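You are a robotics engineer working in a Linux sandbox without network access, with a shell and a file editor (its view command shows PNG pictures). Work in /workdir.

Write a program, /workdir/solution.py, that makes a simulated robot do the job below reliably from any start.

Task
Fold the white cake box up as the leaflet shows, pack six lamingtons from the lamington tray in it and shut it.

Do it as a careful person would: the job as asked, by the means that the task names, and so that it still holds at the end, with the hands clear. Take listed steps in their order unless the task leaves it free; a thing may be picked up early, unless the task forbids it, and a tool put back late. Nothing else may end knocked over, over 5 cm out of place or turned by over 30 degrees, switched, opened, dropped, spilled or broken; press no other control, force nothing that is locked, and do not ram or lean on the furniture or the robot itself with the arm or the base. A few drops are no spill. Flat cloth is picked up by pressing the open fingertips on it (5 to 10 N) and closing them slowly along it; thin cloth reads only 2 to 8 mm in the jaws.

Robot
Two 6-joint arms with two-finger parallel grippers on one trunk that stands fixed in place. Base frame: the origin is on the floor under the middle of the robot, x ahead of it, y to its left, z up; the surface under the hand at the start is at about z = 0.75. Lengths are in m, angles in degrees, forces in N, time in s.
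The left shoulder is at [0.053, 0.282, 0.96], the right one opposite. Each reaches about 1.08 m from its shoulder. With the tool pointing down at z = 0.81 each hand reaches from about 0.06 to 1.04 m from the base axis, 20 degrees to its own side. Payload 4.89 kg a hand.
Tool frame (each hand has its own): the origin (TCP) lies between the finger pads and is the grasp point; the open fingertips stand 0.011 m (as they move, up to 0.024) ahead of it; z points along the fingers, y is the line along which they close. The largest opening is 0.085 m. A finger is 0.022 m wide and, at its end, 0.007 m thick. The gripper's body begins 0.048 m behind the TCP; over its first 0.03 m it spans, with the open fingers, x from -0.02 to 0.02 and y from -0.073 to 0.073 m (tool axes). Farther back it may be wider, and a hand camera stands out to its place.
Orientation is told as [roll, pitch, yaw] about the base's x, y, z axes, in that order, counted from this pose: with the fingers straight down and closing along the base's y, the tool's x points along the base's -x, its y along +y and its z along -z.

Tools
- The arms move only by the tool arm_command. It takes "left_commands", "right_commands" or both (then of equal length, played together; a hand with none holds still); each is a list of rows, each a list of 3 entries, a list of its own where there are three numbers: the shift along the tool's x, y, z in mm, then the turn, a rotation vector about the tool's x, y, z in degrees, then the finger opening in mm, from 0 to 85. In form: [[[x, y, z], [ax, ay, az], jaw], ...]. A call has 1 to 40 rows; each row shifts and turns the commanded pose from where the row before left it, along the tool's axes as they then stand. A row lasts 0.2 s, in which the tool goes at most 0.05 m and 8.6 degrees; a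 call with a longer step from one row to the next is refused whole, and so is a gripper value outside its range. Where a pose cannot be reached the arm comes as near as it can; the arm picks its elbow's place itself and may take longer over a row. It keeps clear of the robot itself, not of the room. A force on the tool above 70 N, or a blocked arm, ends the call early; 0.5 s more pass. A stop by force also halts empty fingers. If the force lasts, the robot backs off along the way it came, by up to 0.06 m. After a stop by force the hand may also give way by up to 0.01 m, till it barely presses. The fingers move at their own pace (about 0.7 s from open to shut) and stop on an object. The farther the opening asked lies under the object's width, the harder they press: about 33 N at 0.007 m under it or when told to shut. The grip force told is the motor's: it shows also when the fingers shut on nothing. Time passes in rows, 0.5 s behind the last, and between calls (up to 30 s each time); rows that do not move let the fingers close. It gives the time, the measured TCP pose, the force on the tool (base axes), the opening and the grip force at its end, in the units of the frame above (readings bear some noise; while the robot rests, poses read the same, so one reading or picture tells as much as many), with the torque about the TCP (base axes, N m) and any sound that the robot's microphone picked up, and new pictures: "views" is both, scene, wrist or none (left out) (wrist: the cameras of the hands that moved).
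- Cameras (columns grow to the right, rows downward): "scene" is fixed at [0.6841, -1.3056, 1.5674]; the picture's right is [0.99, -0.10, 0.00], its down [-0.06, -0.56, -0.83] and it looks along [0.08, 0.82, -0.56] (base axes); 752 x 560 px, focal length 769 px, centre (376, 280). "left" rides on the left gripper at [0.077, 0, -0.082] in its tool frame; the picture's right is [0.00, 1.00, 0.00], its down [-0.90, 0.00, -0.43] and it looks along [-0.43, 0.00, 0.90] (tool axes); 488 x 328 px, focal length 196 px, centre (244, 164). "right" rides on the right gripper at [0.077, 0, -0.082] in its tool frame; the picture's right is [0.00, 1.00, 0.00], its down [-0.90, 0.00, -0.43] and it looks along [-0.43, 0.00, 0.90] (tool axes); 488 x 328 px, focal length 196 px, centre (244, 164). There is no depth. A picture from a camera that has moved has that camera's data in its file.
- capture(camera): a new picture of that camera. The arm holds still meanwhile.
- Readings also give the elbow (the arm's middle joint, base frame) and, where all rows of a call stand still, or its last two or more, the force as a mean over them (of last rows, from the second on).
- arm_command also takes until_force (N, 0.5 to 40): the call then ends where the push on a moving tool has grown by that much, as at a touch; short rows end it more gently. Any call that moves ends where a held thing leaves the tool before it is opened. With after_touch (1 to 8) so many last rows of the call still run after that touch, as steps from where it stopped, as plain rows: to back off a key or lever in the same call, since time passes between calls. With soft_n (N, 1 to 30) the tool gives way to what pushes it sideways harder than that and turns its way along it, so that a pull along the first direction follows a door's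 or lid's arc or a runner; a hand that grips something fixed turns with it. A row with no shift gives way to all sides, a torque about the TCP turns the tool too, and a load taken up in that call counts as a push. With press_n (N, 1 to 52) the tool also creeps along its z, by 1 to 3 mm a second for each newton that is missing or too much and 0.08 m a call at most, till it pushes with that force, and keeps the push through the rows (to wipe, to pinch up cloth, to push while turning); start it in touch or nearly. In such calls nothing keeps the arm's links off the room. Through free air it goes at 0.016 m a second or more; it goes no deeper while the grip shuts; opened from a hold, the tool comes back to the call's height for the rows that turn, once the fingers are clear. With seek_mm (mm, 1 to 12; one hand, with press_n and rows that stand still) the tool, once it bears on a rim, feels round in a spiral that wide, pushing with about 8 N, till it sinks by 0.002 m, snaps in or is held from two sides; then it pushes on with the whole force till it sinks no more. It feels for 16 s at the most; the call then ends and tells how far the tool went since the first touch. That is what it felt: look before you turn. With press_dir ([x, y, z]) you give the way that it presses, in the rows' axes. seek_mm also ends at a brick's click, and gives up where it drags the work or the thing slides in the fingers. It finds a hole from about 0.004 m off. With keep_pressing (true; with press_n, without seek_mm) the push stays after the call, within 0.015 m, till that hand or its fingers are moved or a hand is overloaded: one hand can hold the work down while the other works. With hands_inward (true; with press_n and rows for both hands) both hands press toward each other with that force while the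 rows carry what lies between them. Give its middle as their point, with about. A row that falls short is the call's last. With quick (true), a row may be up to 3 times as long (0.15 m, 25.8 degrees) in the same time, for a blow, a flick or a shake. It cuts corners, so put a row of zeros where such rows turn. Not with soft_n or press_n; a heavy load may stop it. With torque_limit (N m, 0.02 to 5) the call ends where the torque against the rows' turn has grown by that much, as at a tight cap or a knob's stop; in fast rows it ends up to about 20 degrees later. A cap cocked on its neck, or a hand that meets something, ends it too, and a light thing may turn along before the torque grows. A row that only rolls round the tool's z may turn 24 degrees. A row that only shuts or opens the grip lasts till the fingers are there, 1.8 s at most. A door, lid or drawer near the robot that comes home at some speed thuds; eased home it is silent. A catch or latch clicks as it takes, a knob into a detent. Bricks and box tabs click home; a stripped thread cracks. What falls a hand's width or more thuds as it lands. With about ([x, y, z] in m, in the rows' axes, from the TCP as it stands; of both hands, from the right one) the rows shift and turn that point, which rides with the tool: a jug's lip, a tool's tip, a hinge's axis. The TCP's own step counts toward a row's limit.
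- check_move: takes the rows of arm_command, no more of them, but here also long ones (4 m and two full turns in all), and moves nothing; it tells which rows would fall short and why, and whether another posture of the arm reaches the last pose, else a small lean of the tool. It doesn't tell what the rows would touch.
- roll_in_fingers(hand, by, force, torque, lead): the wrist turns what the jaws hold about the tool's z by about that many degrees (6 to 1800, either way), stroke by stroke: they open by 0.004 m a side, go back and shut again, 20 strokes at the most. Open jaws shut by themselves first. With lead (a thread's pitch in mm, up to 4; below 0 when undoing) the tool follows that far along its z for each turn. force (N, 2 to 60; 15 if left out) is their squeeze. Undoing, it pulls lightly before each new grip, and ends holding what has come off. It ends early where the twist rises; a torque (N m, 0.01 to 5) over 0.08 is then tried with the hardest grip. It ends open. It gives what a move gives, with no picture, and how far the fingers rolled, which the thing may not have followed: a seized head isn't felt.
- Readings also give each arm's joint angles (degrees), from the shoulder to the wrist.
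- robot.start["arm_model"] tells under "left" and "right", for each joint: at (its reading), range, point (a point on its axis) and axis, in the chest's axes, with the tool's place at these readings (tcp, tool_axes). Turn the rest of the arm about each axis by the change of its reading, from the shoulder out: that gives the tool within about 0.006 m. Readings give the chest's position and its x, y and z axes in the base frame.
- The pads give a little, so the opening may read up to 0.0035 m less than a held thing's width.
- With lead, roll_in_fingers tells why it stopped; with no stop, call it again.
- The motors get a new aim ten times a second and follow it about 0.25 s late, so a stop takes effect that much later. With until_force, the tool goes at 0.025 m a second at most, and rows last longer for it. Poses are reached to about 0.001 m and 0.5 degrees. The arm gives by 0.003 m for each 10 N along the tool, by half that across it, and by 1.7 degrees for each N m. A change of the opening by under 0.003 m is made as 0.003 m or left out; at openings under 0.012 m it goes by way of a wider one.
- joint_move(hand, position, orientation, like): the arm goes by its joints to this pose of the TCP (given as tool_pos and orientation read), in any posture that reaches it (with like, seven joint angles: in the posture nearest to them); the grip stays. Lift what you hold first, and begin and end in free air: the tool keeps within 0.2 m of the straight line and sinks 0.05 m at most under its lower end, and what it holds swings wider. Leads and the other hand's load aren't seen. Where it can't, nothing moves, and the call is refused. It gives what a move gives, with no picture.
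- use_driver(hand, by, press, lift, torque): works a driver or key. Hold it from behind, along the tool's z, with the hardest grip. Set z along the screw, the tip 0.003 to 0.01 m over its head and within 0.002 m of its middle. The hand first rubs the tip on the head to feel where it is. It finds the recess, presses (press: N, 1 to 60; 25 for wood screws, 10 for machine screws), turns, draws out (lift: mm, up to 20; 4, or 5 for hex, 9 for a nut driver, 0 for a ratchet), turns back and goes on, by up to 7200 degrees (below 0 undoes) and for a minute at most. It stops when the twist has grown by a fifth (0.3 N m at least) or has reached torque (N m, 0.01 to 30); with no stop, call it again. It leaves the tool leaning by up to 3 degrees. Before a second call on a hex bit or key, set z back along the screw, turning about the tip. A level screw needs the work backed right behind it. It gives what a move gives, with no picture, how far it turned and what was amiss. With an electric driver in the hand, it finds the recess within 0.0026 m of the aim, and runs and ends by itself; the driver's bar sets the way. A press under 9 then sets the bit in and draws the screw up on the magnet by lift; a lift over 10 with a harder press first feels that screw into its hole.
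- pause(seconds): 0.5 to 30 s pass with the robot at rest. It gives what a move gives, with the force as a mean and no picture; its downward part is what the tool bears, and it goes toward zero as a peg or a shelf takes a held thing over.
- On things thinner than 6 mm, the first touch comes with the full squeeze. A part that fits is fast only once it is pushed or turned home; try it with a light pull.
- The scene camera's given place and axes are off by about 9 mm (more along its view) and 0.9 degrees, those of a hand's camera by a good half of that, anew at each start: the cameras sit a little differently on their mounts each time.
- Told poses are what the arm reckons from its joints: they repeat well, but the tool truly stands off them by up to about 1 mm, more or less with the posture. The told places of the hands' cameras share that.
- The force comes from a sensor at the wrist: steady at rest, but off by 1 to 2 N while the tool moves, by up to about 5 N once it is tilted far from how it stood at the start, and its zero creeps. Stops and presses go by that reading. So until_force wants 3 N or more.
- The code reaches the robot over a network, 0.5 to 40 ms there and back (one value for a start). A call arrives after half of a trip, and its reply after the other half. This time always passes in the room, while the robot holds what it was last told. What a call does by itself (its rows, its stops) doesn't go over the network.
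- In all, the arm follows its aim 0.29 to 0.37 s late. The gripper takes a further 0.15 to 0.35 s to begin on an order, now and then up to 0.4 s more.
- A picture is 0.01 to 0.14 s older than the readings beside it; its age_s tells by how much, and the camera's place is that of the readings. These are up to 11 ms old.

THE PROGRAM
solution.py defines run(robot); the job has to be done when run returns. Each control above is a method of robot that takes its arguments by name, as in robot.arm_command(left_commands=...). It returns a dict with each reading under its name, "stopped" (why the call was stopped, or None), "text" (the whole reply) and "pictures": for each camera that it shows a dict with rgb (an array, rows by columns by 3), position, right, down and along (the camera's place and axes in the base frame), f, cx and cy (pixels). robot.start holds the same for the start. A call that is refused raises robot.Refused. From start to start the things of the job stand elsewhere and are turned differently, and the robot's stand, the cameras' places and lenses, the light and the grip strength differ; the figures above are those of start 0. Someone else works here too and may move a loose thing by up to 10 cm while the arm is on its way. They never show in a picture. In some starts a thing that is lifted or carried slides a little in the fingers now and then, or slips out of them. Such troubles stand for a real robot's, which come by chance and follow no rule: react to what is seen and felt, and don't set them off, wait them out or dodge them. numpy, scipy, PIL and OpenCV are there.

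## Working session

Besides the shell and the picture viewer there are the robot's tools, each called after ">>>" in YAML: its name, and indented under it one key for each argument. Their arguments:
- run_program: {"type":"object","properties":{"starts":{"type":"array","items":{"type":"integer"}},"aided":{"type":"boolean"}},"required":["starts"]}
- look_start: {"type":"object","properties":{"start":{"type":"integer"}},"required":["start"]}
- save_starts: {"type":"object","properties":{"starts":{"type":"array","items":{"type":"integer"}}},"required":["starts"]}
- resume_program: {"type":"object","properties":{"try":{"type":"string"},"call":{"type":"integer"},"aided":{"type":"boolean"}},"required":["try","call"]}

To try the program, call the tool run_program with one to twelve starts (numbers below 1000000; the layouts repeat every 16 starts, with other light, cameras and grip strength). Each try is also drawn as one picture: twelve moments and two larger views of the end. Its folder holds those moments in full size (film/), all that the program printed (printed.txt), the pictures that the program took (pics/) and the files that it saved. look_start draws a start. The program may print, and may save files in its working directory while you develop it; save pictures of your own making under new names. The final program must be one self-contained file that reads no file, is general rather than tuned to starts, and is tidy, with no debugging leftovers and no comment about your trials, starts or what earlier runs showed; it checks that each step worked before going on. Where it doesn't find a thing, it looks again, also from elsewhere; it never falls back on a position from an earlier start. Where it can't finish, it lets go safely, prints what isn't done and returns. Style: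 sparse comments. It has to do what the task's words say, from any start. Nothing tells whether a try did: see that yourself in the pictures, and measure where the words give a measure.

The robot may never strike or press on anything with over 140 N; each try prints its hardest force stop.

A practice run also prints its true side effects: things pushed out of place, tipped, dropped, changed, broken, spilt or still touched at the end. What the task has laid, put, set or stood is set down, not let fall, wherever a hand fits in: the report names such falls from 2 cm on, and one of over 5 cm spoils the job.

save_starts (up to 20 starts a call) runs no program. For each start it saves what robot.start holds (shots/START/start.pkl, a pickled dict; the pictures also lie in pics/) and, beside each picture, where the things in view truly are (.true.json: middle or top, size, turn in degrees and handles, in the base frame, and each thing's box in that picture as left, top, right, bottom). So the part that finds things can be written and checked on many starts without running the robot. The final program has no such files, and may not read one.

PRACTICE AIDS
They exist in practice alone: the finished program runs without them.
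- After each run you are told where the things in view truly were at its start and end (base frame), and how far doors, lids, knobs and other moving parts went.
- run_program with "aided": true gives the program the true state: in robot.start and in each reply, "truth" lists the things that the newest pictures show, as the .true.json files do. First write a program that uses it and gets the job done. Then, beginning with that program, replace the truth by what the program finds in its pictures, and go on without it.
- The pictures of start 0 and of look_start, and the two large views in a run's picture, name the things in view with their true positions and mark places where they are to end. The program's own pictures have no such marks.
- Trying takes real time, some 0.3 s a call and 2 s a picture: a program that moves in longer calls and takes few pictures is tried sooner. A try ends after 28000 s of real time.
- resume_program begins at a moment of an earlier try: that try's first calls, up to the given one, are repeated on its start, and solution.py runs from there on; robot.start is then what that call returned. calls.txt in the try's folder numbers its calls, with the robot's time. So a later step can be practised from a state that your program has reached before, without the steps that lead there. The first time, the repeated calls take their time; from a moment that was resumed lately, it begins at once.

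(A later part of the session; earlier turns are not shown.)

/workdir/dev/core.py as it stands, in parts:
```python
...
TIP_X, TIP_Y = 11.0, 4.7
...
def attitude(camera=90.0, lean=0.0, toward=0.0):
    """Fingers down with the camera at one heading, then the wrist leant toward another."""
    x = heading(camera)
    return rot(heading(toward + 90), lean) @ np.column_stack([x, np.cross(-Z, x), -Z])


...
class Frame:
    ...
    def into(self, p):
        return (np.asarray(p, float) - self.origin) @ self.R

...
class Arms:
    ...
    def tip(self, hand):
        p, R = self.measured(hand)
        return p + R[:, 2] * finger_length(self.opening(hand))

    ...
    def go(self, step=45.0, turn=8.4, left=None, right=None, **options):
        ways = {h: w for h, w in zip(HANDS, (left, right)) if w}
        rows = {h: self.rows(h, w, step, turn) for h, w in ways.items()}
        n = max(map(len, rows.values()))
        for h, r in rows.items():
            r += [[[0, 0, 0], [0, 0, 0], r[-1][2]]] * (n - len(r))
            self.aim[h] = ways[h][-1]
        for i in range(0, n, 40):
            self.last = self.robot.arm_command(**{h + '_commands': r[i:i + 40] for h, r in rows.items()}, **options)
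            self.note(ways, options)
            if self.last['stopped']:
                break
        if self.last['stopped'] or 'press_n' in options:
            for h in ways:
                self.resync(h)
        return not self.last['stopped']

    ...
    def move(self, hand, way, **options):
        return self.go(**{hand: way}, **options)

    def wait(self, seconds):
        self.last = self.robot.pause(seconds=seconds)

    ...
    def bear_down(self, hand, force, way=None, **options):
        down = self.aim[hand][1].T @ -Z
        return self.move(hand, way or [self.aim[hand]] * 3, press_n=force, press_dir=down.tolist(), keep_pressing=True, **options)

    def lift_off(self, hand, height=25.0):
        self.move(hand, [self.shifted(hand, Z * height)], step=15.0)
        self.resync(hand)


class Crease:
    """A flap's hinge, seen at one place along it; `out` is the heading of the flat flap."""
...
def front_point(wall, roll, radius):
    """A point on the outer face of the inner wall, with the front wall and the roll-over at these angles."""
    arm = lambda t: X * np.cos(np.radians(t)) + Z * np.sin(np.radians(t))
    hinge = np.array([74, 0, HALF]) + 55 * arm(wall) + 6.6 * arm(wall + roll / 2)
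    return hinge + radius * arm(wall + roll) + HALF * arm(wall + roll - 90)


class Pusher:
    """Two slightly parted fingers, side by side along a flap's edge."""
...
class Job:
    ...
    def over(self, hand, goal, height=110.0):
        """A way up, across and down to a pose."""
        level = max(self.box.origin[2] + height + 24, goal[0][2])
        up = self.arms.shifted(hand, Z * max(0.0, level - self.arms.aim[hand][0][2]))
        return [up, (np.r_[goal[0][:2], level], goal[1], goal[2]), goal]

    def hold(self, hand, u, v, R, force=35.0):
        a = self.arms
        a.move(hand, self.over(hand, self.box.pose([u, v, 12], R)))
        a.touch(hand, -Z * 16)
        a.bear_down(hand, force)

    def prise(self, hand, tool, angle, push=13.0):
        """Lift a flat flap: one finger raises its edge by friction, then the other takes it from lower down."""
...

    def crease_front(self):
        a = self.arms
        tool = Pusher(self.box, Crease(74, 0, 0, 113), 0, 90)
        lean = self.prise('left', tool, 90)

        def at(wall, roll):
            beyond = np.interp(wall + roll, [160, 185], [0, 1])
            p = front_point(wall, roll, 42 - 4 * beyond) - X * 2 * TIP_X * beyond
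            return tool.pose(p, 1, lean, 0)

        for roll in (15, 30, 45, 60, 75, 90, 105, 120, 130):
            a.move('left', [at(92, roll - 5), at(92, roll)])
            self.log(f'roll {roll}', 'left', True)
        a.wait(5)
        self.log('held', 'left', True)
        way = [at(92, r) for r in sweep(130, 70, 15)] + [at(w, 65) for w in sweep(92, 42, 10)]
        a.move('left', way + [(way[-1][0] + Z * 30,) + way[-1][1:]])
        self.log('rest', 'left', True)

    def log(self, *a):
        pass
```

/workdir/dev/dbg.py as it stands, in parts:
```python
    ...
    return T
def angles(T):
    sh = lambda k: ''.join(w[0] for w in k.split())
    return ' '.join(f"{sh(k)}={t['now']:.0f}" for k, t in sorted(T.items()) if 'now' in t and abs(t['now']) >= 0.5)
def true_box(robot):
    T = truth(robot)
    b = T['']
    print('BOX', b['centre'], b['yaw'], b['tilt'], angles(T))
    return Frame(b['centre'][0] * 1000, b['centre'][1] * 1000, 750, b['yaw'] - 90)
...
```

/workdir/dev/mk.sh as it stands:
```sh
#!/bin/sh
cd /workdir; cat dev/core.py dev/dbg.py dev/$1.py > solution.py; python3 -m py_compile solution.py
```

>>> resume_program:
  try: "016_start11"
  call: 68
  aided: true

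```text
start 11: the program ran to its end; ended at 153 s after 87 calls; force stops 0; side effects: cake box is still touched; cake box inner is still touched; picture: runs/017_start11/film.png
truly, at the start (base frame, m): white cake box middle [0.712, -0.152, 0.751], turned -173.0 degrees; lamington middle [0.648, 0.213, 0.769], turned -121.0 degrees; white cake box inside top [0.712, -0.154, 0.753], turned -173.0 degrees; lamington middle [0.681, 0.281, 0.769], turned -113.0 degrees; lamington middle [0.818, 0.215, 0.769], turned -110.0 degrees; lamington middle [0.749, 0.248, 0.769], turned -118.0 degrees; lamington middle [0.785, 0.147, 0.769], turned -119.0 degrees; lamington middle [0.716, 0.18, 0.769], turned -112.0 degrees; white cake box right side middle [0.588, -0.167, 0.751], turned to 0.0 degrees (shut 90.0, open 0.0); white cake box right back ear middle [0.6, -0.266, 0.751], turned to 0.0 degrees (shut 90.0, open 0.0); white cake box right front ear middle [0.577, -0.067, 0.751], turned to -0.0 degrees (shut 90.0, open 0.0); white cake box back wall middle [0.723, -0.253, 0.751], turned to -0.0 degrees (shut 90.0, open 0.0); white cake box front wall middle [0.7, -0.051, 0.751], turned to -0.0 degrees (shut 90.0, open 0.0); white cake box right lid wing middle [0.623, -0.365, 0.751], turned to 0.0 degrees (shut 90.0, open 0.0); white cake box wall top middle [0.697, -0.021, 0.751], turned to -0.0 degrees (shut 90.0, open 0.0); white cake box inner wall middle [0.693, 0.01, 0.751], turned to -0.0 degrees (shut 90.0, open 0.0)
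truly, at the end (base frame, m): white cake box middle [0.719, -0.191, 0.751], turned -179.0 degrees; lamington middle [0.681, 0.281, 0.769], turned -113.0 degrees; lamington middle [0.818, 0.215, 0.769], turned -110.0 degrees; lamington middle [0.749, 0.248, 0.769], turned -118.0 degrees; lamington middle [0.785, 0.147, 0.769], turned -119.0 degrees; lamington middle [0.716, 0.18, 0.769], turned -112.0 degrees; white cake box inner wall middle [0.718, -0.14, 0.825], turned to 32.4 degrees (shut 90.0, open 0.0); white cake box back wall middle [0.722, -0.293, 0.752], turned to 0.0 degrees (shut 90.0, open 0.0); white cake box wall top middle [0.718, -0.115, 0.81], turned to 32.5 degrees (shut 90.0, open 0.0); white cake box right back ear middle [0.645, -0.266, 0.786], turned to 86.1 degrees (shut 90.0, open 0.0); white cake box left back ear middle [0.797, -0.263, 0.786], turned to 84.7 degrees (shut 90.0, open 0.0); white cake box front wall middle [0.718, -0.115, 0.779], turned to 86.2 degrees (shut 90.0, open 0.0); white cake box right front ear middle [0.642, -0.124, 0.786], turned to 93.9 degrees (shut 90.0, open 0.0); white cake box left front ear middle [0.794, -0.12, 0.786], turned to 93.8 degrees (shut 90.0, open 0.0); white cake box right side middle [0.615, -0.194, 0.778], turned to 74.1 degrees (shut 90.0, open 0.0); white cake box left side middle [0.824, -0.188, 0.778], turned to 74.1 degrees (shut 90.0, open 0.0)
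truly, parts that move: white cake box right side turns from 90 (shut) to 0 (open) degrees: 0 at the start, 0 to 78.8 on the way, 74.1 at the end; white cake box right back ear turns from 90 (shut) to 0 (open) degrees: 0 at the start, -0.4 to 151.7 on the way, 86.1 at the end; white cake box right front ear turns from 90 (shut) to 0 (open) degrees: -0 at the start, -0.4 to 146.9 on the way, 93.9 at the end; white cake box back wall turns from 90 (shut) to 0 (open) degrees: -0 at the start, -0 to 0.5 on the way, 0 at the end; white cake box front wall turns from 90 (shut) to 0 (open) degrees: -0 at the start, -1.2 to 101.8 on the way, 86.2 at the end; white cake box right lid wing turns from 90 (shut) to 0 (open) degrees: 0 at the start, 0 to 0.1 on the way, 0.1 at the end; white cake box wall top turns from 90 (shut) to 0 (open) degrees: -0 at the start, -0 to 44.6 on the way, 32.5 at the end; white cake box inner wall turns from 90 (shut) to 0 (open) degrees: -0 at the start, -0 to 42.3 on the way, 32.4 at the end
1.6  -2.3 -18.3] [-0.3 -0.2  0.7]
96s ear r [43.2 72.9 35. ] F[ 1.8 -0.3  0.1]
98s held r [43.2 72.9 35. ] F[ 1.4 -0.5  0.6] fw=-1 iw=1 lbe=85 lfe=-1 ls=72 rbe=86 rfe=147 rs=74
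100s rest r [94.9 70.9 89.2] F[ 0.7 -0.1 -0.5] fw=-1 iw=1 lbe=85 lfe=-1 ls=72 rbe=86 rfe=80 rs=71
105s ear r [ 42.6 -73.7  34.8] F[1.4 0.5 0.2]
106s held r [ 42.8 -73.7  34.9] F[1.1 0.5 0.6] fw=-1 iw=1 lbe=85 lfe=150 ls=73 rbe=86 rfe=80 rs=71
108s rest r [ 95.  -71.5  88.9] F[ 0.4 -0.2 -0.9] fw=-1 iw=0 lbe=85 lfe=82 ls=71 rbe=86 rfe=80 rs=71
MISS left [-0.7  0.2 -7.2] [-0.3 -0.5  0.8]
BOX [0.717, -0.19, 0.752] -179.0 0 fw=-1 iw=0 lbe=85 lfe=82 ls=71 rbe=86 rfe=80 rs=71
125s load l [199.7  -2.1   0.1] F[13.1  0.2  0.4] j19.6
135s folded l [ 88.    1.6 107.6] F[1.3 0.2 0. ] j20.0
136s roll 15 l [ 70.9   1.  106.7] F[ 1.9 -0.   0.2] j20.0 fw=92 iw=7 lbe=85 lfe=94 ls=71 rbe=86 rfe=94 rs=71 wt=8
137s roll 30 l [ 59.8   1.  103.4] F[1.7 0.1 2.2] j20.0 fw=96 iw=9 lbe=85 lfe=107 ls=71 rbe=86 rfe=107 rs=71 wt=10
138s roll 45 l [51.2  0.7 97.8] F[1.9 0.6 4. ] j20.0 fw=97 iw=13 lbe=85 lfe=111 ls=70 rbe=86 rfe=112 rs=71 wt=17
139s roll 60 l [42.9  0.6 88. ] F[ 1.  -0.5  4.4] j19.6 fw=97 iw=14 lbe=85 lfe=112 ls=70 rbe=86 rfe=113 rs=70 wt=32
140s roll 75 l [33.9  0.7 77.5] F[3.4 0.  4.1] j20.0 fw=100 iw=14 lbe=85 lfe=126 ls=70 rbe=86 rfe=127 rs=70 wt=45
MISS left [-0.3  3.8  7. ] [-5.9 13.  14.1]
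142s roll 90 l [24.4  0.6 71.5] F[13.1  5.7 14.1] j20.8 fw=102 iw=23 lbe=85 lfe=134 ls=71 rbe=86 rfe=136 rs=70 wt=43
MISS left [-0.8  1.6 10.7] [-4.9  8.1 19.1]
143s roll 105 l [20.5  0.9 64.8] F[ 8.2  4.8 19.1] j21.6 fw=102 iw=32 lbe=85 lfe=137 ls=72 rbe=86 rfe=138 rs=71 wt=38
MISS left [-0.5 -1.6 18.5] [-5.2  2.  30.4]
144s roll 120 l [20.2  0.4 62.7] F[ 2.1  5.2 30.4] j22.4 fw=102 iw=38 lbe=85 lfe=138 rbe=86 rfe=139 rs=71 wt=34
MISS left [-0.6 -5.1 22.2] [-5.9 -4.8 35.8]
146s roll 130 l [20.1  0.4 60.6] F[-4.7  6.  35.8] j23.1 fw=102 iw=41 lbe=85 lfe=140 rbe=86 rfe=141 rs=72 wt=33
151s held l [21.2  0.7 57.9] F[-5.4  5.7 32.4] j22.4 fw=100 iw=42 lbe=85 lfe=146 rbe=86 rfe=146 rs=75 wt=37
STOP stopped in row 5 (left hand): the held thing left the tool; the commanded pose is now the measured one
  TXT stopped in row 5 (left hand): the held thing left the tool; the commanded pose is now the measured one
153s rest l [46.9  0.9 84.9] F[-0.8  0.2  1.7] j20.4 fw=86 iw=32 lbe=85 lfe=94 ls=74 rbe=86 rfe=94 rs=74 wt=32
BOX [0.719, -0.191, 0.751] -179.0 0 fw=86 iw=32 lbe=85 lfe=94 ls=74 rbe=86 rfe=94 rs=74 wt=32
```

```bash
cd /workdir && grep -H -E "=1[3-9][0-9]|e=-[0-9]{2}|ear.*-[0-9]{2}" runs/00*/printed.txt runs/01[0-4]*/printed.txt | cut -c1-230 | head -70
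```

```text
runs/011_start11/printed.txt:150  r tip [-29.2 -72.   30.5] F [ 1.3 -6.9  8.2] j 0.0  T  lbe=-12.7 lfe=-12.7 ls=141.4
runs/011_start11/printed.txt:  135  r tip [-29.7 -77.   35.3] F [ 1.2 -0.6  1.6] j 0.0  T  lbe=-2.3 lfe=-2.4 ls=133.0
runs/011_start11/printed.txt:165  r tip [-29.5 -68.9  25.7] F [ 1.  -7.9 18.1] j 0.0  T  lbe=-32.0 lfe=-32.1 ls=148.8
runs/011_start11/printed.txt:  150  r tip [-29.5 -69.8  27.1] F [ 1.1 -1.7  3.9] j 0.0  T  lbe=-35.4 lfe=-35.4 ls=146.9
runs/011_start11/printed.txt:  135  r tip [-29.6 -76.7  34.9] F [-0.4 -1.1  0.6] j 0.0  T  lbe=-21.2 lfe=-21.2 ls=133.5
runs/011_start11/printed.txt:   rest T  lbe=-21.2 lfe=-21.2 ls=83.9
```

View /workdir/runs/017_start11/film.png

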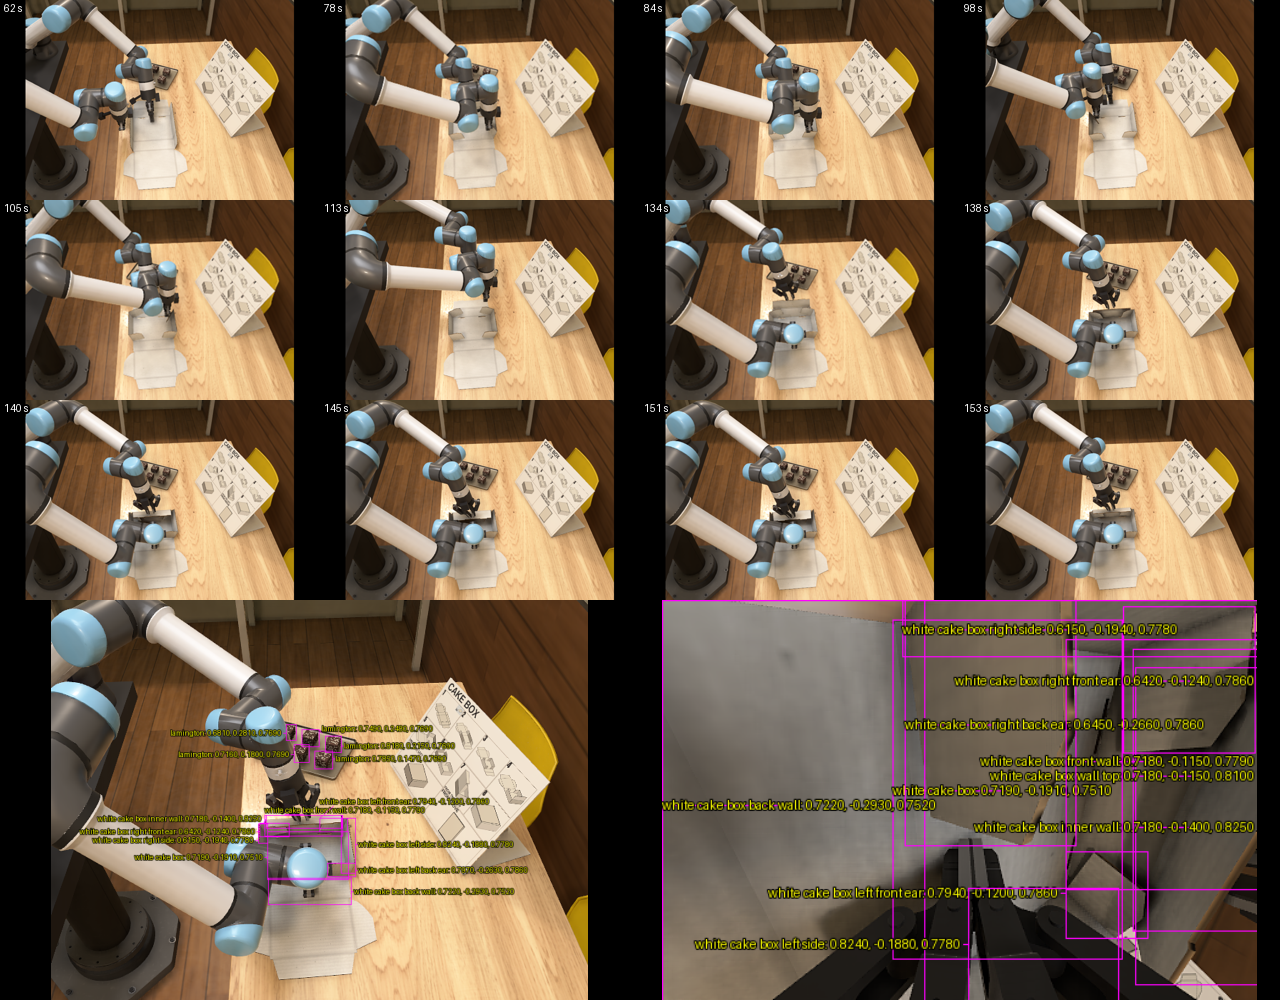

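```bash
cd /workdir
python3 - <<'E'
s=open('dev/core.py').read()
i=s.index('    def crease_front'); k=s.index('    def log(self, *a)')
s=s[:i]+'''    def nudge(self, hand, side):
        pose = lambda gap, z: self.box.pose([0, side * (98 + TIP_X + gap), z], attitude(90))
        self.arms.move(hand, self.over(hand, pose(26, 38), 85) + [pose(8, 38), pose(0, 38), pose(0, 38), pose(7, 38), pose(14, 38), pose(24, 80)])
        self.log('nudged', hand, True)

    def crease_front(self):
        a = self.arms
        tool = Pusher(self.box, Crease(74, 0, 0, 113), 0, 90)
        lean = self.prise('left', tool, 90)

        def at(wall, roll):
            return tool.pose(front_point(wall, roll, 44), 1, lean, -4)

        for wall, roll in ((92, 15), (92, 30), (92, 45), (88, 55), (80, 65), (72, 75), (68, 90), (68, 100), (68, 110)):
            a.move('left', [at(wall, roll)], step=5.0)
            self.log(f'roll {wall} {roll}', 'left', True)
        a.wait(5)
        self.log('held', 'left', True)
        way = [at(68, 90), at(62, 70), at(52, 55), at(45, 45)]
        a.move('left', way + [(way[-1][0] + Z * 30,) + way[-1][1:]], step=8.0)
        self.log('rest', 'left', True)

'''+s[k:]
open('dev/core.py','w').write(s)
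E
cat > dev/x3.py <<'E'
def run(robot):
    a = Arms(robot)
    j = Job(a, true_box(robot))
    j.nudge('right', -1)
    j.nudge('right', 1)
    a.lift_off('left', 35)
    a.move('left', j.over('left', j.box.pose([200, 0, 110], attitude(0))))
    j.box = true_box(robot)
    j.hold('right', -45, 0, attitude(90, 35, 180))
    j.crease_front()
    true_box(robot)
E
dev/mk.sh x3; grep -n -E " 10[6-9]\.| 11[0-2]\." runs/017_start11/calls.txt
```

```text
88:88 106.5 s pause
89:89 106.5 s capture
90:90 106.6 s capture
91:91 106.6 s capture
92:92 108.5 s arm_command
93:93 108.5 s capture
94:94 108.5 s capture
95:95 108.5 s capture
96:96 109.6 s arm_command
```

>>> resume_program:
  try: "017_start11"
  call: 95
  aided: true

```text
start 11: the program ran to its end; ended at 162 s after 71 calls; force stops 0; side effects: cake box is still touched; picture: runs/018_start11/film.png
truly, at the start (base frame, m): white cake box middle [0.712, -0.152, 0.751], turned -173.0 degrees; lamington middle [0.648, 0.213, 0.769], turned -121.0 degrees; white cake box inside top [0.712, -0.154, 0.753], turned -173.0 degrees; lamington middle [0.681, 0.281, 0.769], turned -113.0 degrees; lamington middle [0.818, 0.215, 0.769], turned -110.0 degrees; lamington middle [0.749, 0.248, 0.769], turned -118.0 degrees; lamington middle [0.785, 0.147, 0.769], turned -119.0 degrees; lamington middle [0.716, 0.18, 0.769], turned -112.0 degrees; white cake box right side middle [0.588, -0.167, 0.751], turned to 0.0 degrees (shut 90.0, open 0.0); white cake box right back ear middle [0.6, -0.266, 0.751], turned to 0.0 degrees (shut 90.0, open 0.0); white cake box right front ear middle [0.577, -0.067, 0.751], turned to -0.0 degrees (shut 90.0, open 0.0); white cake box back wall middle [0.723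, -0.253, 0.751], turned to -0.0 degrees (shut 90.0, open 0.0); white cake box front wall middle [0.7, -0.051, 0.751], turned to -0.0 degrees (shut 90.0, open 0.0); white cake box right lid wing middle [0.623, -0.365, 0.751], turned to 0.0 degrees (shut 90.0, open 0.0); white cake box wall top middle [0.697, -0.021, 0.751], turned to -0.0 degrees (shut 90.0, open 0.0); white cake box inner wall middle [0.693, 0.01, 0.751], turned to -0.0 degrees (shut 90.0, open 0.0)
truly, at the end (base frame, m): white cake box middle [0.719, -0.191, 0.751], turned -179.0 degrees; lamington middle [0.818, 0.215, 0.769], turned -110.0 degrees; lamington middle [0.749, 0.248, 0.769], turned -118.0 degrees; lamington middle [0.785, 0.147, 0.769], turned -119.0 degrees; lamington middle [0.716, 0.18, 0.769], turned -112.0 degrees; white cake box back wall middle [0.721, -0.293, 0.752], turned to 0.0 degrees (shut 90.0, open 0.0); white cake box inner wall middle [0.716, -0.08, 0.829], turned to 1.5 degrees (shut 90.0, open 0.0); white cake box right back ear middle [0.647, -0.266, 0.785], turned to 86.1 degrees (shut 90.0, open 0.0); white cake box left back ear middle [0.795, -0.263, 0.785], turned to 84.7 degrees (shut 90.0, open 0.0); white cake box wall top middle [0.716, -0.084, 0.799], turned to 28.0 degrees (shut 90.0, open 0.0); white cake box right side middle [0.616, -0.194, 0.779], turned to 77.4 degrees (shut 90.0, open 0.0); white cake box left side middle [0.821, -0.188, 0.778], turned to 77.1 degrees (shut 90.0, open 0.0); white cake box front wall middle [0.716, -0.101, 0.774], turned to 53.7 degrees (shut 90.0, open 0.0); white cake box lid middle [0.724, -0.389, 0.752], turned to -0.0 degrees (shut 90.0, open 0.0); white cake box right front ear middle [0.643, -0.117,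 0.785], turned to 79.9 degrees (shut 90.0, open 0.0); white cake box left front ear middle [0.791, -0.114, 0.785], turned to 81.8 degrees (shut 90.0, open 0.0)
truly, parts that move: white cake box right side turns from 90 (shut) to 0 (open) degrees: 0 at the start, 0 to 79.3 on the way, 77.4 at the end; white cake box right back ear turns from 90 (shut) to 0 (open) degrees: 0 at the start, 0 to 86.1 on the way, 86.1 at the end; white cake box right front ear turns from 90 (shut) to 0 (open) degrees: -0 at the start, -0 to 112.2 on the way, 79.9 at the end; white cake box back wall turns from 90 (shut) to 0 (open) degrees: -0 at the start, -0 to 0.5 on the way, 0 at the end; white cake box front wall turns from 90 (shut) to 0 (open) degrees: -0 at the start, -1.2 to 94.6 on the way, 53.7 at the end; white cake box right lid wing turns from 90 (shut) to 0 (open) degrees: 0 at the start, 0 to 0.1 on the way, 0.1 at the end; white cake box wall top turns from 90 (shut) to 0 (open) degrees: -0 at the start, -0 to 52.7 on the way, 28 at the end; white cake box inner wall turns from 90 (shut) to 0 (open) degrees: -0 at the start, -0 to 13.3 on the way, 1.5 at the end
BOX [0.717, -0.19, 0.752] -179.0 0 fw=-1 iw=0 lbe=85 lfe=82 ls=71 rbe=86 rfe=80 rs=71
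112s nudged r [  -0.2 -132.7   80.9] F[ 0.4 -0.5 -0.7] fw=-1 iw=0 lbe=85 lfe=82 ls=80 rbe=86 rfe=80 rs=71
115s nudged r [ -1.1 133.   79.8] F[ 0.5 -0.1 -0.5] fw=-1 iw=0 lfe=82 ls=80 rbe=86 rfe=80 rs=79
BOX [0.717, -0.19, 0.752] -179.0 0 fw=-1 iw=0 lfe=82 rbe=86 rfe=80 rs=79
132s load l [200.2  -2.   -0.1] F[12.1 -0.2 -0.1] j19.6
142s folded l [ 88.    1.5 107.5] F[1.4 0.2 0.3] j20.0
143s roll 92 15 l [ 72.1   1.8 107.8] F[ 2.5  0.2 -0.6] j20.0 fw=91 iw=7 lbe=85 lfe=93 ls=78 rbe=86 rfe=92 rs=77 wt=8
145s roll 92 30 l [ 60.6   1.6 105.1] F[2.3 0.6 2.3] j20.0 fw=94 iw=11 lbe=85 lfe=107 ls=78 rbe=86 rfe=105 rs=77 wt=12
146s roll 92 45 l [50.4  1.2 98.3] F[ 1.8 -0.3  3.2] j20.0 fw=94 iw=13 lbe=85 lfe=109 ls=77 rbe=86 rfe=108 rs=77 wt=23
147s roll 88 55 l [50.3  1.4 95.3] F[0.6 0.2 3.8] j19.6 fw=94 iw=13 lbe=85 lfe=108 ls=77 rbe=86 rfe=107 rs=77 wt=26
148s roll 80 65 l [57.8  1.8 92.7] F[0.6 0.4 3.1] j19.6 fw=94 iw=10 lbe=85 lfe=106 ls=77 rbe=86 rfe=106 rs=77 wt=23
149s roll 72 75 l [64.   1.8 89.7] F[ 0.9 -0.1  2.7] j19.6 fw=94 iw=8 lbe=85 lfe=105 ls=77 rbe=86 rfe=105 rs=77 wt=20
150s roll 68 90 l [62.9  1.4 82.6] F[2.2 1.1 6.4] j20.0 fw=94 iw=10 lbe=85 lfe=109 ls=76 rbe=86 rfe=110 rs=77 wt=25
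151s roll 68 100 l [59.9  1.7 76.7] F[1.  1.2 7.4] j20.0 fw=95 iw=11 lbe=85 lfe=110 ls=76 rbe=86 rfe=110 rs=77 wt=36
152s roll 68 110 l [57.6  2.2 69.9] F[-0.3  3.2 10.5] j20.8 fw=94 iw=11 lbe=85 lfe=112 ls=77 rbe=86 rfe=111 rs=77 wt=50
158s held l [57.   2.8 68.7] F[-0.7  3.   9.1] j20.8 fw=94 iw=11 lbe=85 lfe=113 ls=77 rbe=86 rfe=112 rs=77 wt=53
162s rest l [129.1   1.2 123.5] F[-0.3  0.3 -0.7] j20.0 fw=54 iw=2 lbe=85 lfe=82 ls=77 rbe=86 rfe=80 rs=77 wt=28
BOX [0.719, -0.191, 0.751] -179.0 0 fw=54 iw=2 lbe=85 lfe=82 ls=77 rbe=86 rfe=80 rs=77 wt=28
```

```bash
cd /workdir && cat > dev/x4.py <<'E'
def run(robot):
    a = Arms(robot)
    j = Job(a, true_box(robot))
    tool = Pusher(j.box, Crease(74, 0, 0, 113), 0, 90)
    lean = np.degrees(np.arcsin(6.5 / (2 * tool.REACH)))
    def at(wall, roll):
        beyond = np.interp(wall + roll, [160, 185], [0, 1])
        return tool.pose(front_point(wall, roll, 44 - 6 * beyond) - X * 2 * TIP_X * beyond * 0.6, 1, lean, -4)
    for wall, roll in ((91, 55), (90, 65), (88, 75), (86, 85), (84, 95), (84, 105), (84, 115), (86, 125)):
        a.move('left', [at(wall, roll)], step=5.0)
        j.log(f'roll {wall} {roll}', 'left', True)
E
dev/mk.sh x4; grep -n -E " 14[5-7]\." runs/018_start11/calls.txt
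```

```text
128:128 146.0 s arm_command
129:129 146.1 s capture
130:130 146.1 s capture
131:131 146.1 s capture
132:132 146.9 s arm_command
133:133 147.0 s capture
134:134 147.0 s capture
135:135 147.0 s capture
```

>>> resume_program:
  try: "018_start11"
  call: 131
  aided: true

```text
start 11: the program ran to its end; ended at 156 s after 35 calls; force stops 0; side effects: cake box is still touched; cake box inner is still touched; picture: runs/019_start11/film.png
truly, at the start (base frame, m): white cake box middle [0.712, -0.152, 0.751], turned -173.0 degrees; lamington middle [0.648, 0.213, 0.769], turned -121.0 degrees; white cake box inside top [0.712, -0.154, 0.753], turned -173.0 degrees; lamington middle [0.681, 0.281, 0.769], turned -113.0 degrees; lamington middle [0.818, 0.215, 0.769], turned -110.0 degrees; lamington middle [0.749, 0.248, 0.769], turned -118.0 degrees; lamington middle [0.785, 0.147, 0.769], turned -119.0 degrees; lamington middle [0.716, 0.18, 0.769], turned -112.0 degrees; white cake box right side middle [0.588, -0.167, 0.751], turned to 0.0 degrees (shut 90.0, open 0.0); white cake box right back ear middle [0.6, -0.266, 0.751], turned to 0.0 degrees (shut 90.0, open 0.0); white cake box right front ear middle [0.577, -0.067, 0.751], turned to -0.0 degrees (shut 90.0, open 0.0); white cake box back wall middle [0.723, -0.253, 0.751], turned to -0.0 degrees (shut 90.0, open 0.0); white cake box front wall middle [0.7, -0.051, 0.751], turned to -0.0 degrees (shut 90.0, open 0.0); white cake box right lid wing middle [0.623, -0.365, 0.751], turned to 0.0 degrees (shut 90.0, open 0.0); white cake box wall top middle [0.697, -0.021, 0.751], turned to -0.0 degrees (shut 90.0, open 0.0); white cake box inner wall middle [0.693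, 0.01, 0.751], turned to -0.0 degrees (shut 90.0, open 0.0)
truly, at the end (base frame, m): white cake box middle [0.719, -0.191, 0.751], turned -179.0 degrees; lamington middle [0.648, 0.213, 0.769], turned -121.0 degrees; white cake box inside top [0.719, -0.193, 0.753], turned -179.0 degrees; lamington middle [0.681, 0.281, 0.769], turned -113.0 degrees; lamington middle [0.818, 0.215, 0.769], turned -110.0 degrees; lamington middle [0.749, 0.248, 0.769], turned -118.0 degrees; lamington middle [0.785, 0.147, 0.769], turned -119.0 degrees; lamington middle [0.716, 0.18, 0.769], turned -112.0 degrees; white cake box inner wall middle [0.718, -0.152, 0.81], turned to 45.2 degrees (shut 90.0, open 0.0); white cake box wall top middle [0.717, -0.123, 0.809], turned to 44.6 degrees (shut 90.0, open 0.0); white cake box back wall middle [0.721, -0.293, 0.752], turned to 0.0 degrees (shut 90.0, open 0.0); white cake box front wall middle [0.717, -0.119, 0.779], turned to 92.9 degrees (shut 90.0, open 0.0); white cake box right back ear middle [0.649, -0.266, 0.783], turned to 86.1 degrees (shut 90.0, open 0.0); white cake box left back ear middle [0.792, -0.263, 0.783], turned to 84.7 degrees (shut 90.0, open 0.0); white cake box right front ear middle [0.644, -0.133, 0.783], turned to 110.8 degrees (shut 90.0, open 0.0); white cake box left front ear middle [0.791, -0.129, 0.783], turned to 111.0 degrees (shut 90.0, open 0.0)
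truly, parts that move: white cake box right side turns from 90 (shut) to 0 (open) degrees: 0 at the start, 0 to 80.4 on the way, 80.4 at the end; white cake box right back ear turns from 90 (shut) to 0 (open) degrees: 0 at the start, 0 to 86.1 on the way, 86.1 at the end; white cake box right front ear turns from 90 (shut) to 0 (open) degrees: -0 at the start, -0 to 111.1 on the way, 110.8 at the end; white cake box back wall turns from 90 (shut) to 0 (open) degrees: -0 at the start, -0 to 0.3 on the way, 0 at the end; white cake box front wall turns from 90 (shut) to 0 (open) degrees: -0 at the start, -1 to 94 on the way, 92.9 at the end; white cake box right lid wing turns from 90 (shut) to 0 (open) degrees: 0 at the start, 0 to 0.1 on the way, 0.1 at the end; white cake box wall top turns from 90 (shut) to 0 (open) degrees: -0 at the start, -0 to 52.8 on the way, 44.6 at the end; white cake box inner wall turns from 90 (shut) to 0 (open) degrees: -0 at the start, -0 to 45.2 on the way, 45.2 at the end
BOX [0.719, -0.191, 0.751] -179.0 0 fw=94 iw=13 lbe=85 lfe=109 ls=77 rbe=86 rfe=108 rs=77 wt=23
147s roll 91 55 l [45.4  2.1 91. ] F[1.1 2.8 3.4] j20.0 fw=94 iw=13 lbe=85 lfe=108 ls=77 rbe=86 rfe=108 rs=77 wt=34
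148s roll 90 65 l [42.1  2.  85.4] F[0.2 0.8 4.3] j20.0 fw=94 iw=13 lbe=85 lfe=106 ls=77 rbe=86 rfe=106 rs=77 wt=42
150s roll 88 75 l [39.9  2.1 80.5] F[-0.8  1.   5.5] j20.0 fw=94 iw=14 lbe=85 lfe=108 ls=78 rbe=86 rfe=108 rs=78 wt=48
151s roll 86 85 l [37.6  2.2 74.5] F[-0.2  1.4  6.4] j20.0 fw=94 iw=18 lbe=85 lfe=111 ls=79 rbe=86 rfe=110 rs=79 wt=53
152s roll 84 95 l [36.5  1.6 70. ] F[2.1 2.8 9. ] j20.0 fw=94 iw=28 lbe=85 lfe=111 ls=80 rbe=86 rfe=111 rs=80 wt=49
153s roll 84 105 l [36.3  2.  65.5] F[ 6.3  5.  13.2] j20.4 fw=94 iw=42 lbe=85 lfe=111 rbe=86 rfe=111 rs=80 wt=42
MISS left [-2.5 -0.8 10.1] [-10.3   5.8  20.8]
154s roll 84 115 l [36.1  3.8 62.8] F[ 6.  10.2 20.8] j21.6 fw=93 iw=44 lbe=85 lfe=111 rbe=86 rfe=111 wt=43
MISS left [ 0.1 -2.4 12.9] [-3.7  0.7 25.1]
156s roll 86 125 l [35.2  0.8 58. ] F[ 0.8  3.7 25.1] j22.7 fw=93 iw=45 lbe=85 lfe=111 rbe=86 rfe=111 wt=45
```

```bash
cd /workdir && cat > dev/x4.py <<'E'
def run(robot):
    a = Arms(robot)
    j = Job(a, true_box(robot))
    a.lift_off('right', 45)
    for side, R in ((-1, attitude(180, 15, 180)), (1, attitude(180, 20, 130))):
        pose = lambda gap, z: j.box.pose([45, side * (98 + TIP_Y + gap), z], R)
        a.move('right', j.over('right', j.box.pose([-60, side * 125, 90], R), 100) + [pose(24, 80), pose(24, 42)])
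        for g in (8, 4, 0, -1):
            a.move('right', [pose(g, 42)], step=6.0)
            j.log(f'side {g}', None, True)
        a.move('right', [pose(20, 42), pose(24, 80), j.box.pose([-60, side * 125, 90], R)], step=20.0)
        j.log('left it', None, True)
        true_box(robot)
E
dev/mk.sh x4; grep -n -E " 15[1-4]\." runs/019_start11/calls.txt
```

```text
151:151 151.7 s arm_command
152:152 151.7 s capture
153:153 151.7 s capture
154:154 151.8 s capture
155:155 152.8 s arm_command
156:156 152.8 s capture
157:157 152.8 s capture
158:158 152.9 s capture
159:159 153.9 s arm_command
160:160 153.9 s capture
161:161 154.0 s capture
162:162 154.0 s capture
```

>>> resume_program:
  try: "019_start11"
  call: 154
  aided: true

```text
start 11: the program ran to its end; ended at 174 s after 52 calls; force stops 0; side effects: cake box inner is still touched; picture: runs/020_start11/film.png
truly, at the start (base frame, m): white cake box middle [0.712, -0.152, 0.751], turned -173.0 degrees; lamington middle [0.648, 0.213, 0.769], turned -121.0 degrees; white cake box inside top [0.712, -0.154, 0.753], turned -173.0 degrees; lamington middle [0.681, 0.281, 0.769], turned -113.0 degrees; lamington middle [0.818, 0.215, 0.769], turned -110.0 degrees; lamington middle [0.749, 0.248, 0.769], turned -118.0 degrees; lamington middle [0.785, 0.147, 0.769], turned -119.0 degrees; lamington middle [0.716, 0.18, 0.769], turned -112.0 degrees; white cake box right side middle [0.588, -0.167, 0.751], turned to 0.0 degrees (shut 90.0, open 0.0); white cake box right back ear middle [0.6, -0.266, 0.751], turned to 0.0 degrees (shut 90.0, open 0.0); white cake box right front ear middle [0.577, -0.067, 0.751], turned to -0.0 degrees (shut 90.0, open 0.0); white cake box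 back wall middle [0.723, -0.253, 0.751], turned to -0.0 degrees (shut 90.0, open 0.0); white cake box front wall middle [0.7, -0.051, 0.751], turned to -0.0 degrees (shut 90.0, open 0.0); white cake box right lid wing middle [0.623, -0.365, 0.751], turned to 0.0 degrees (shut 90.0, open 0.0); white cake box wall top middle [0.697, -0.021, 0.751], turned to -0.0 degrees (shut 90.0, open 0.0); white cake box inner wall middle [0.693, 0.01, 0.751], turned to -0.0 degrees (shut 90.0, open 0.0)
truly, at the end (base frame, m): white cake box middle [0.727, -0.192, 0.751], turned -178.0 degrees; lamington middle [0.648, 0.213, 0.769], turned -121.0 degrees; white cake box inside top [0.727, -0.194, 0.753], turned -178.0 degrees; lamington middle [0.681, 0.281, 0.769], turned -113.0 degrees; lamington middle [0.818, 0.215, 0.769], turned -110.0 degrees; lamington middle [0.749, 0.248, 0.769], turned -118.0 degrees; lamington middle [0.785, 0.147, 0.769], turned -119.0 degrees; lamington middle [0.716, 0.18, 0.769], turned -112.0 degrees; white cake box inner wall middle [0.726, -0.151, 0.814], turned to 33.2 degrees (shut 90.0, open 0.0); white cake box wall top middle [0.725, -0.121, 0.809], turned to 49.9 degrees (shut 90.0, open 0.0); white cake box front wall middle [0.725, -0.118, 0.779], turned to 90.7 degrees (shut 90.0, open 0.0); white cake box right front ear middle [0.654, -0.127, 0.782], turned to 96.2 degrees (shut 90.0, open 0.0); white cake box right back ear middle [0.659, -0.267, 0.782], turned to 86.0 degrees (shut 90.0, open 0.0); white cake box left front ear middle [0.796, -0.122, 0.783], turned to 96.9 degrees (shut 90.0, open 0.0); white cake box right side middle [0.627, -0.195, 0.779], turned to 82.7 degrees (shut 90.0, open 0.0); white cake box left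 side middle [0.828, -0.189, 0.779], turned to 82.0 degrees (shut 90.0, open 0.0)
truly, parts that move: white cake box right side turns from 90 (shut) to 0 (open) degrees: 0 at the start, 0 to 82.9 on the way, 82.7 at the end; white cake box right back ear turns from 90 (shut) to 0 (open) degrees: 0 at the start, 0 to 86.1 on the way, 86 at the end; white cake box right front ear turns from 90 (shut) to 0 (open) degrees: -0 at the start, -0 to 111.5 on the way, 96.2 at the end; white cake box back wall turns from 90 (shut) to 0 (open) degrees: -0 at the start, -0 to -0 on the way, 0 at the end; white cake box front wall turns from 90 (shut) to 0 (open) degrees: -0 at the start, -0 to 94 on the way, 90.7 at the end; white cake box right lid wing turns from 90 (shut) to 0 (open) degrees: 0 at the start, 0 to 0 on the way, 0 at the end; white cake box wall top turns from 90 (shut) to 0 (open) degrees: -0 at the start, -0 to 52.8 on the way, 49.9 at the end; white cake box inner wall turns from 90 (shut) to 0 (open) degrees: -0 at the start, -0 to 38.9 on the way, 33.2 at the end
right [10.9 -0.3 -0.6] [ 1.4 -0.5 -0.4]
158s side 8 l [36.2  0.9 66.8] F[0.1 0.8 4.4] j20.0 r [  44.4 -121.5   41.4] F[-0.5 -1.4 -0.4] fw=93 iw=32 lbe=85 lfe=112 ls=81 rbe=86 rfe=112 rs=82 wt=52
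  TXT right hand out of reach, approached as far as the arm can: row 1 (row 1: the arm would meet the other arm; short by 0.003 m and 0.0 degrees)
MISS right [13.8 -0.1 -0.4] [ 1.  -0.5 -0.9]
159s side 4 l [36.2  0.9 66.7] F[0.1 0.7 4. ] j20.0 r [  44.5 -120.5   41.6] F[-0.5 -1.  -0.9] fw=93 iw=32 lbe=85 lfe=112 ls=82 rbe=86 rfe=112 rs=82 wt=52
  TXT right hand out of reach, approached as far as the arm can: row 1 (row 1: the arm would meet the other arm; short by 0.004 m and 0.0 degrees)
MISS right [17.9 -0.1 -0.5] [ 1.  -1.1 -0.9]
160s side 0 l [36.2  0.9 66.6] F[0.2 0.7 4. ] j20.0 r [  44.5 -120.6   41.5] F[-1.1 -1.  -0.9] fw=93 iw=32 lbe=85 lfe=112 ls=82 rbe=86 rfe=112 rs=82 wt=52
MISS right [18.8 -0.1 -0.5] [ 0.9 -0.9  0. ]
161s side -1 l [36.2  0.9 66.5] F[0.1 0.5 3.8] j20.0 r [  44.5 -120.5   41.5] F[-0.9 -0.9  0. ] fw=93 iw=32 lbe=85 lfe=112 ls=82 rbe=86 rfe=112 rs=82 wt=52
MISS right [19.3 -0.2  0. ] [ 0.8 -0.3 -0.6]
164s left it l [36.1  1.2 66.1] F[0.9 0.6 3.6] j20.0 r [ -60.6 -144.2   90. ] F[-0.3 -0.8 -0.6] fw=93 iw=32 lbe=85 lfe=112 ls=82 rbe=86 rfe=112 rs=82 wt=52
BOX [0.719, -0.192, 0.751] -179.0 0 fw=93 iw=32 lbe=85 lfe=112 ls=82 rbe=86 rfe=112 rs=82 wt=52
MISS right [16.5 -0.1  7.8] [-14.   -2.9  17.1]
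MISS right [11.3  1.   6.5] [-31.8  -1.3  14.6]
168s side 8 l [41.2 -7.9 60.1] F[  0.9 -30.   -9.4] j17.9 r [45.7 97.6 49.1] F[-0.7 31.8 14.6] fw=92 iw=38 lbe=85 lfe=110 ls=82 rbe=86 rfe=110 rs=82 wt=51
MISS right [10.   0.8  6.8] [-37.1   0.2  15.3]
169s side 4 l [41.8 -8.9 60.1] F[ -1.2 -35.4  -9.6] j17.5 r [45.4 94.6 49.5] F[ 0.8 37.1 15.3] fw=92 iw=38 lfe=110 ls=83 rbe=86 rfe=109 rs=83 wt=51
MISS right [6.6 0.4 6.6] [-40.6   0.7  19. ]
170s side 0 l [42.2 -9.3 59.7] F[ -1.8 -37.5 -10.1] j17.5 r [45.  94.1 49.3] F[ 1.4 40.6 19. ] fw=92 iw=38 lfe=109 ls=83 rbe=86 rfe=109 rs=83 wt=52
MISS right [5.9 0.6 6.2] [-41.2   0.1  19.1]
171s side -1 l [42.2 -9.2 59.5] F[ -1.6 -37.7 -10.9] j17.5 r [45.2 93.7 48.9] F[ 0.8 41.2 19.1] fw=92 iw=38 lfe=109 ls=83 rbe=86 rfe=109 rs=83 wt=52
MISS right [18.6 -0.2 -1.3] [ 1.   1.5 -0.7]
174s left it l [36.6  0.8 65. ] F[ 0.3 -0.8  2.2] j21.2 r [-60.5 106.3  88.8] F[ 1.5 -1.  -0.7] fw=91 iw=33 lfe=97 ls=82 rbe=86 rfe=96 rs=83 wt=50
BOX [0.727, -0.192, 0.751] -178.0 0 fw=91 iw=33 lfe=97 ls=82 rbe=86 rfe=96 rs=83 wt=50
```

```bash
cd /workdir && python3 - <<'E'
s=open('dev/core.py').read()
s=s.replace("""        if self.last['stopped'] or 'press_n' in options:
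""","""        if self.last['stopped'] or 'press_n' in options or 'out of reach' in self.last['text']:
""")
open('dev/core.py','w').write(s)
s=open('dev/dbg.py').read()
s=s.replace("{t['now']:.0f}\" for k, t in sorted(T.items()) if 'now' in t and abs(t['now']) >= 0.5)","{t['now']:.1f}\" for k, t in sorted(T.items()) if 'now' in t and abs(t['now']) >= 1.5 and sh(k) not in HIDE)")
s=s.replace("def angles(T):","HIDE = set()\ndef angles(T):")
open('dev/dbg.py','w').write(s)
E
cat > dev/x4.py <<'E'
def run(robot):
    HIDE.update(['lbe','rbe'])
    a = Arms(robot)
    j = Job(a, true_box(robot))
    for k in range(6):
        a.bear_down('left', 12)
        a.wait(3)
        j.log('press', 'left', True)
        if j.box.into(a.tip('left'))[2] < 50: break
E
dev/mk.sh x4
```

```text
(no output)
```

>>> resume_program:
  try: "019_start11"
  call: 154
  aided: true

```text
start 11: the program ran to its end; ended at 181 s after 33 calls; force stops 0; side effects: cake box is still touched; cake box inner is still touched; picture: runs/021_start11/film.png
truly, at the start (base frame, m): white cake box middle [0.712, -0.152, 0.751], turned -173.0 degrees; lamington middle [0.648, 0.213, 0.769], turned -121.0 degrees; white cake box inside top [0.712, -0.154, 0.753], turned -173.0 degrees; lamington middle [0.681, 0.281, 0.769], turned -113.0 degrees; lamington middle [0.818, 0.215, 0.769], turned -110.0 degrees; lamington middle [0.749, 0.248, 0.769], turned -118.0 degrees; lamington middle [0.785, 0.147, 0.769], turned -119.0 degrees; lamington middle [0.716, 0.18, 0.769], turned -112.0 degrees; white cake box right side middle [0.588, -0.167, 0.751], turned to 0.0 degrees (shut 90.0, open 0.0); white cake box right back ear middle [0.6, -0.266, 0.751], turned to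 0.0 degrees (shut 90.0, open 0.0); white cake box right front ear middle [0.577, -0.067, 0.751], turned to -0.0 degrees (shut 90.0, open 0.0); white cake box back wall middle [0.723, -0.253, 0.751], turned to -0.0 degrees (shut 90.0, open 0.0); white cake box front wall middle [0.7, -0.051, 0.751], turned to -0.0 degrees (shut 90.0, open 0.0); white cake box right lid wing middle [0.623, -0.365, 0.751], turned to 0.0 degrees (shut 90.0, open 0.0); white cake box wall top middle [0.697, -0.021, 0.751], turned to -0.0 degrees (shut 90.0, open 0.0); white cake box inner wall middle [0.693, 0.01, 0.751], turned to -0.0 degrees (shut 90.0, open 0.0)
truly, at the end (base frame, m): white cake box middle [0.719, -0.191, 0.751], turned -178.0 degrees; lamington middle [0.648, 0.213, 0.769], turned -121.0 degrees; white cake box inside top [0.719, -0.193, 0.753], turned -178.0 degrees; lamington middle [0.681, 0.281, 0.769], turned -113.0 degrees; lamington middle [0.818, 0.215, 0.769], turned -110.0 degrees; lamington middle [0.749, 0.248, 0.769], turned -118.0 degrees; lamington middle [0.785, 0.147, 0.769], turned -119.0 degrees; lamington middle [0.716, 0.18, 0.769], turned -112.0 degrees; white cake box inner wall middle [0.718, -0.152, 0.807], turned to 36.9 degrees (shut 90.0, open 0.0); white cake box wall top middle [0.717, -0.122, 0.808], turned to 56.9 degrees (shut 90.0, open 0.0); white cake box back wall middle [0.722, -0.293, 0.752], turned to 0.0 degrees (shut 90.0, open 0.0); white cake box front wall middle [0.717, -0.118, 0.779], turned to 91.7 degrees (shut 90.0, open 0.0); white cake box right back ear middle [0.651, -0.266, 0.781], turned to 86.1 degrees (shut 90.0, open 0.0); white cake box left back ear middle [0.791, -0.263, 0.781], turned to 84.7 degrees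 (shut 90.0, open 0.0); white cake box right front ear middle [0.646, -0.133, 0.781], turned to 111.6 degrees (shut 90.0, open 0.0); white cake box left front ear middle [0.789, -0.13, 0.781], turned to 111.8 degrees (shut 90.0, open 0.0)
truly, parts that move: white cake box right side turns from 90 (shut) to 0 (open) degrees: 0 at the start, 0 to 81.8 on the way, 81.8 at the end; white cake box right back ear turns from 90 (shut) to 0 (open) degrees: 0 at the start, 0 to 86.1 on the way, 86.1 at the end; white cake box right front ear turns from 90 (shut) to 0 (open) degrees: -0 at the start, -0 to 111.6 on the way, 111.6 at the end; white cake box back wall turns from 90 (shut) to 0 (open) degrees: -0 at the start, -0 to -0 on the way, 0 at the end; white cake box front wall turns from 90 (shut) to 0 (open) degrees: -0 at the start, -0 to 93.6 on the way, 91.7 at the end; white cake box right lid wing turns from 90 (shut) to 0 (open) degrees: 0 at the start, 0 to 0 on the way, 0 at the end; white cake box wall top turns from 90 (shut) to 0 (open) degrees: -0 at the start, -0 to 56.9 on the way, 56.9 at the end; white cake box inner wall turns from 90 (shut) to 0 (open) degrees: -0 at the start, -0 to 38.7 on the way, 36.9 at the end
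BOX [0.719, -0.191, 0.751] -179.0 0 fw=93.6 iw=28.0 lfe=111.3 rfe=111.1 rs=80.0 wt=49.4
157s press l [36.7  1.8 64.3] F[ 1.3  3.  11.2] j20.4 fw=92.9 iw=38.7 lfe=111.5 rfe=111.3 rs=81.8 wt=48.1
161s press l [36.9  2.1 62.8] F[ 0.7  4.1 12.2] j20.4 fw=92.5 iw=38.7 lfe=111.6 rfe=111.4 wt=50.8
166s press l [36.9  2.4 62.4] F[ 0.3  3.6 10.6] j20.4 fw=92.3 iw=38.7 lfe=111.6 rfe=111.4 wt=51.9
171s press l [37.3  2.4 61.8] F[ 0.5  3.9 11.2] j20.4 fw=92.1 iw=37.7 lfe=111.7 rfe=111.5 wt=53.9
176s press l [37.1  2.3 61.4] F[ 0.8  4.4 12.1] j20.4 fw=91.8 iw=37.7 lfe=111.8 rfe=111.6 wt=55.2
181s press l [37.2  2.4 60.7] F[ 3.1  4.9 12.5] j20.8 fw=91.7 iw=36.9 lfe=111.8 rfe=111.6 wt=56.9
```

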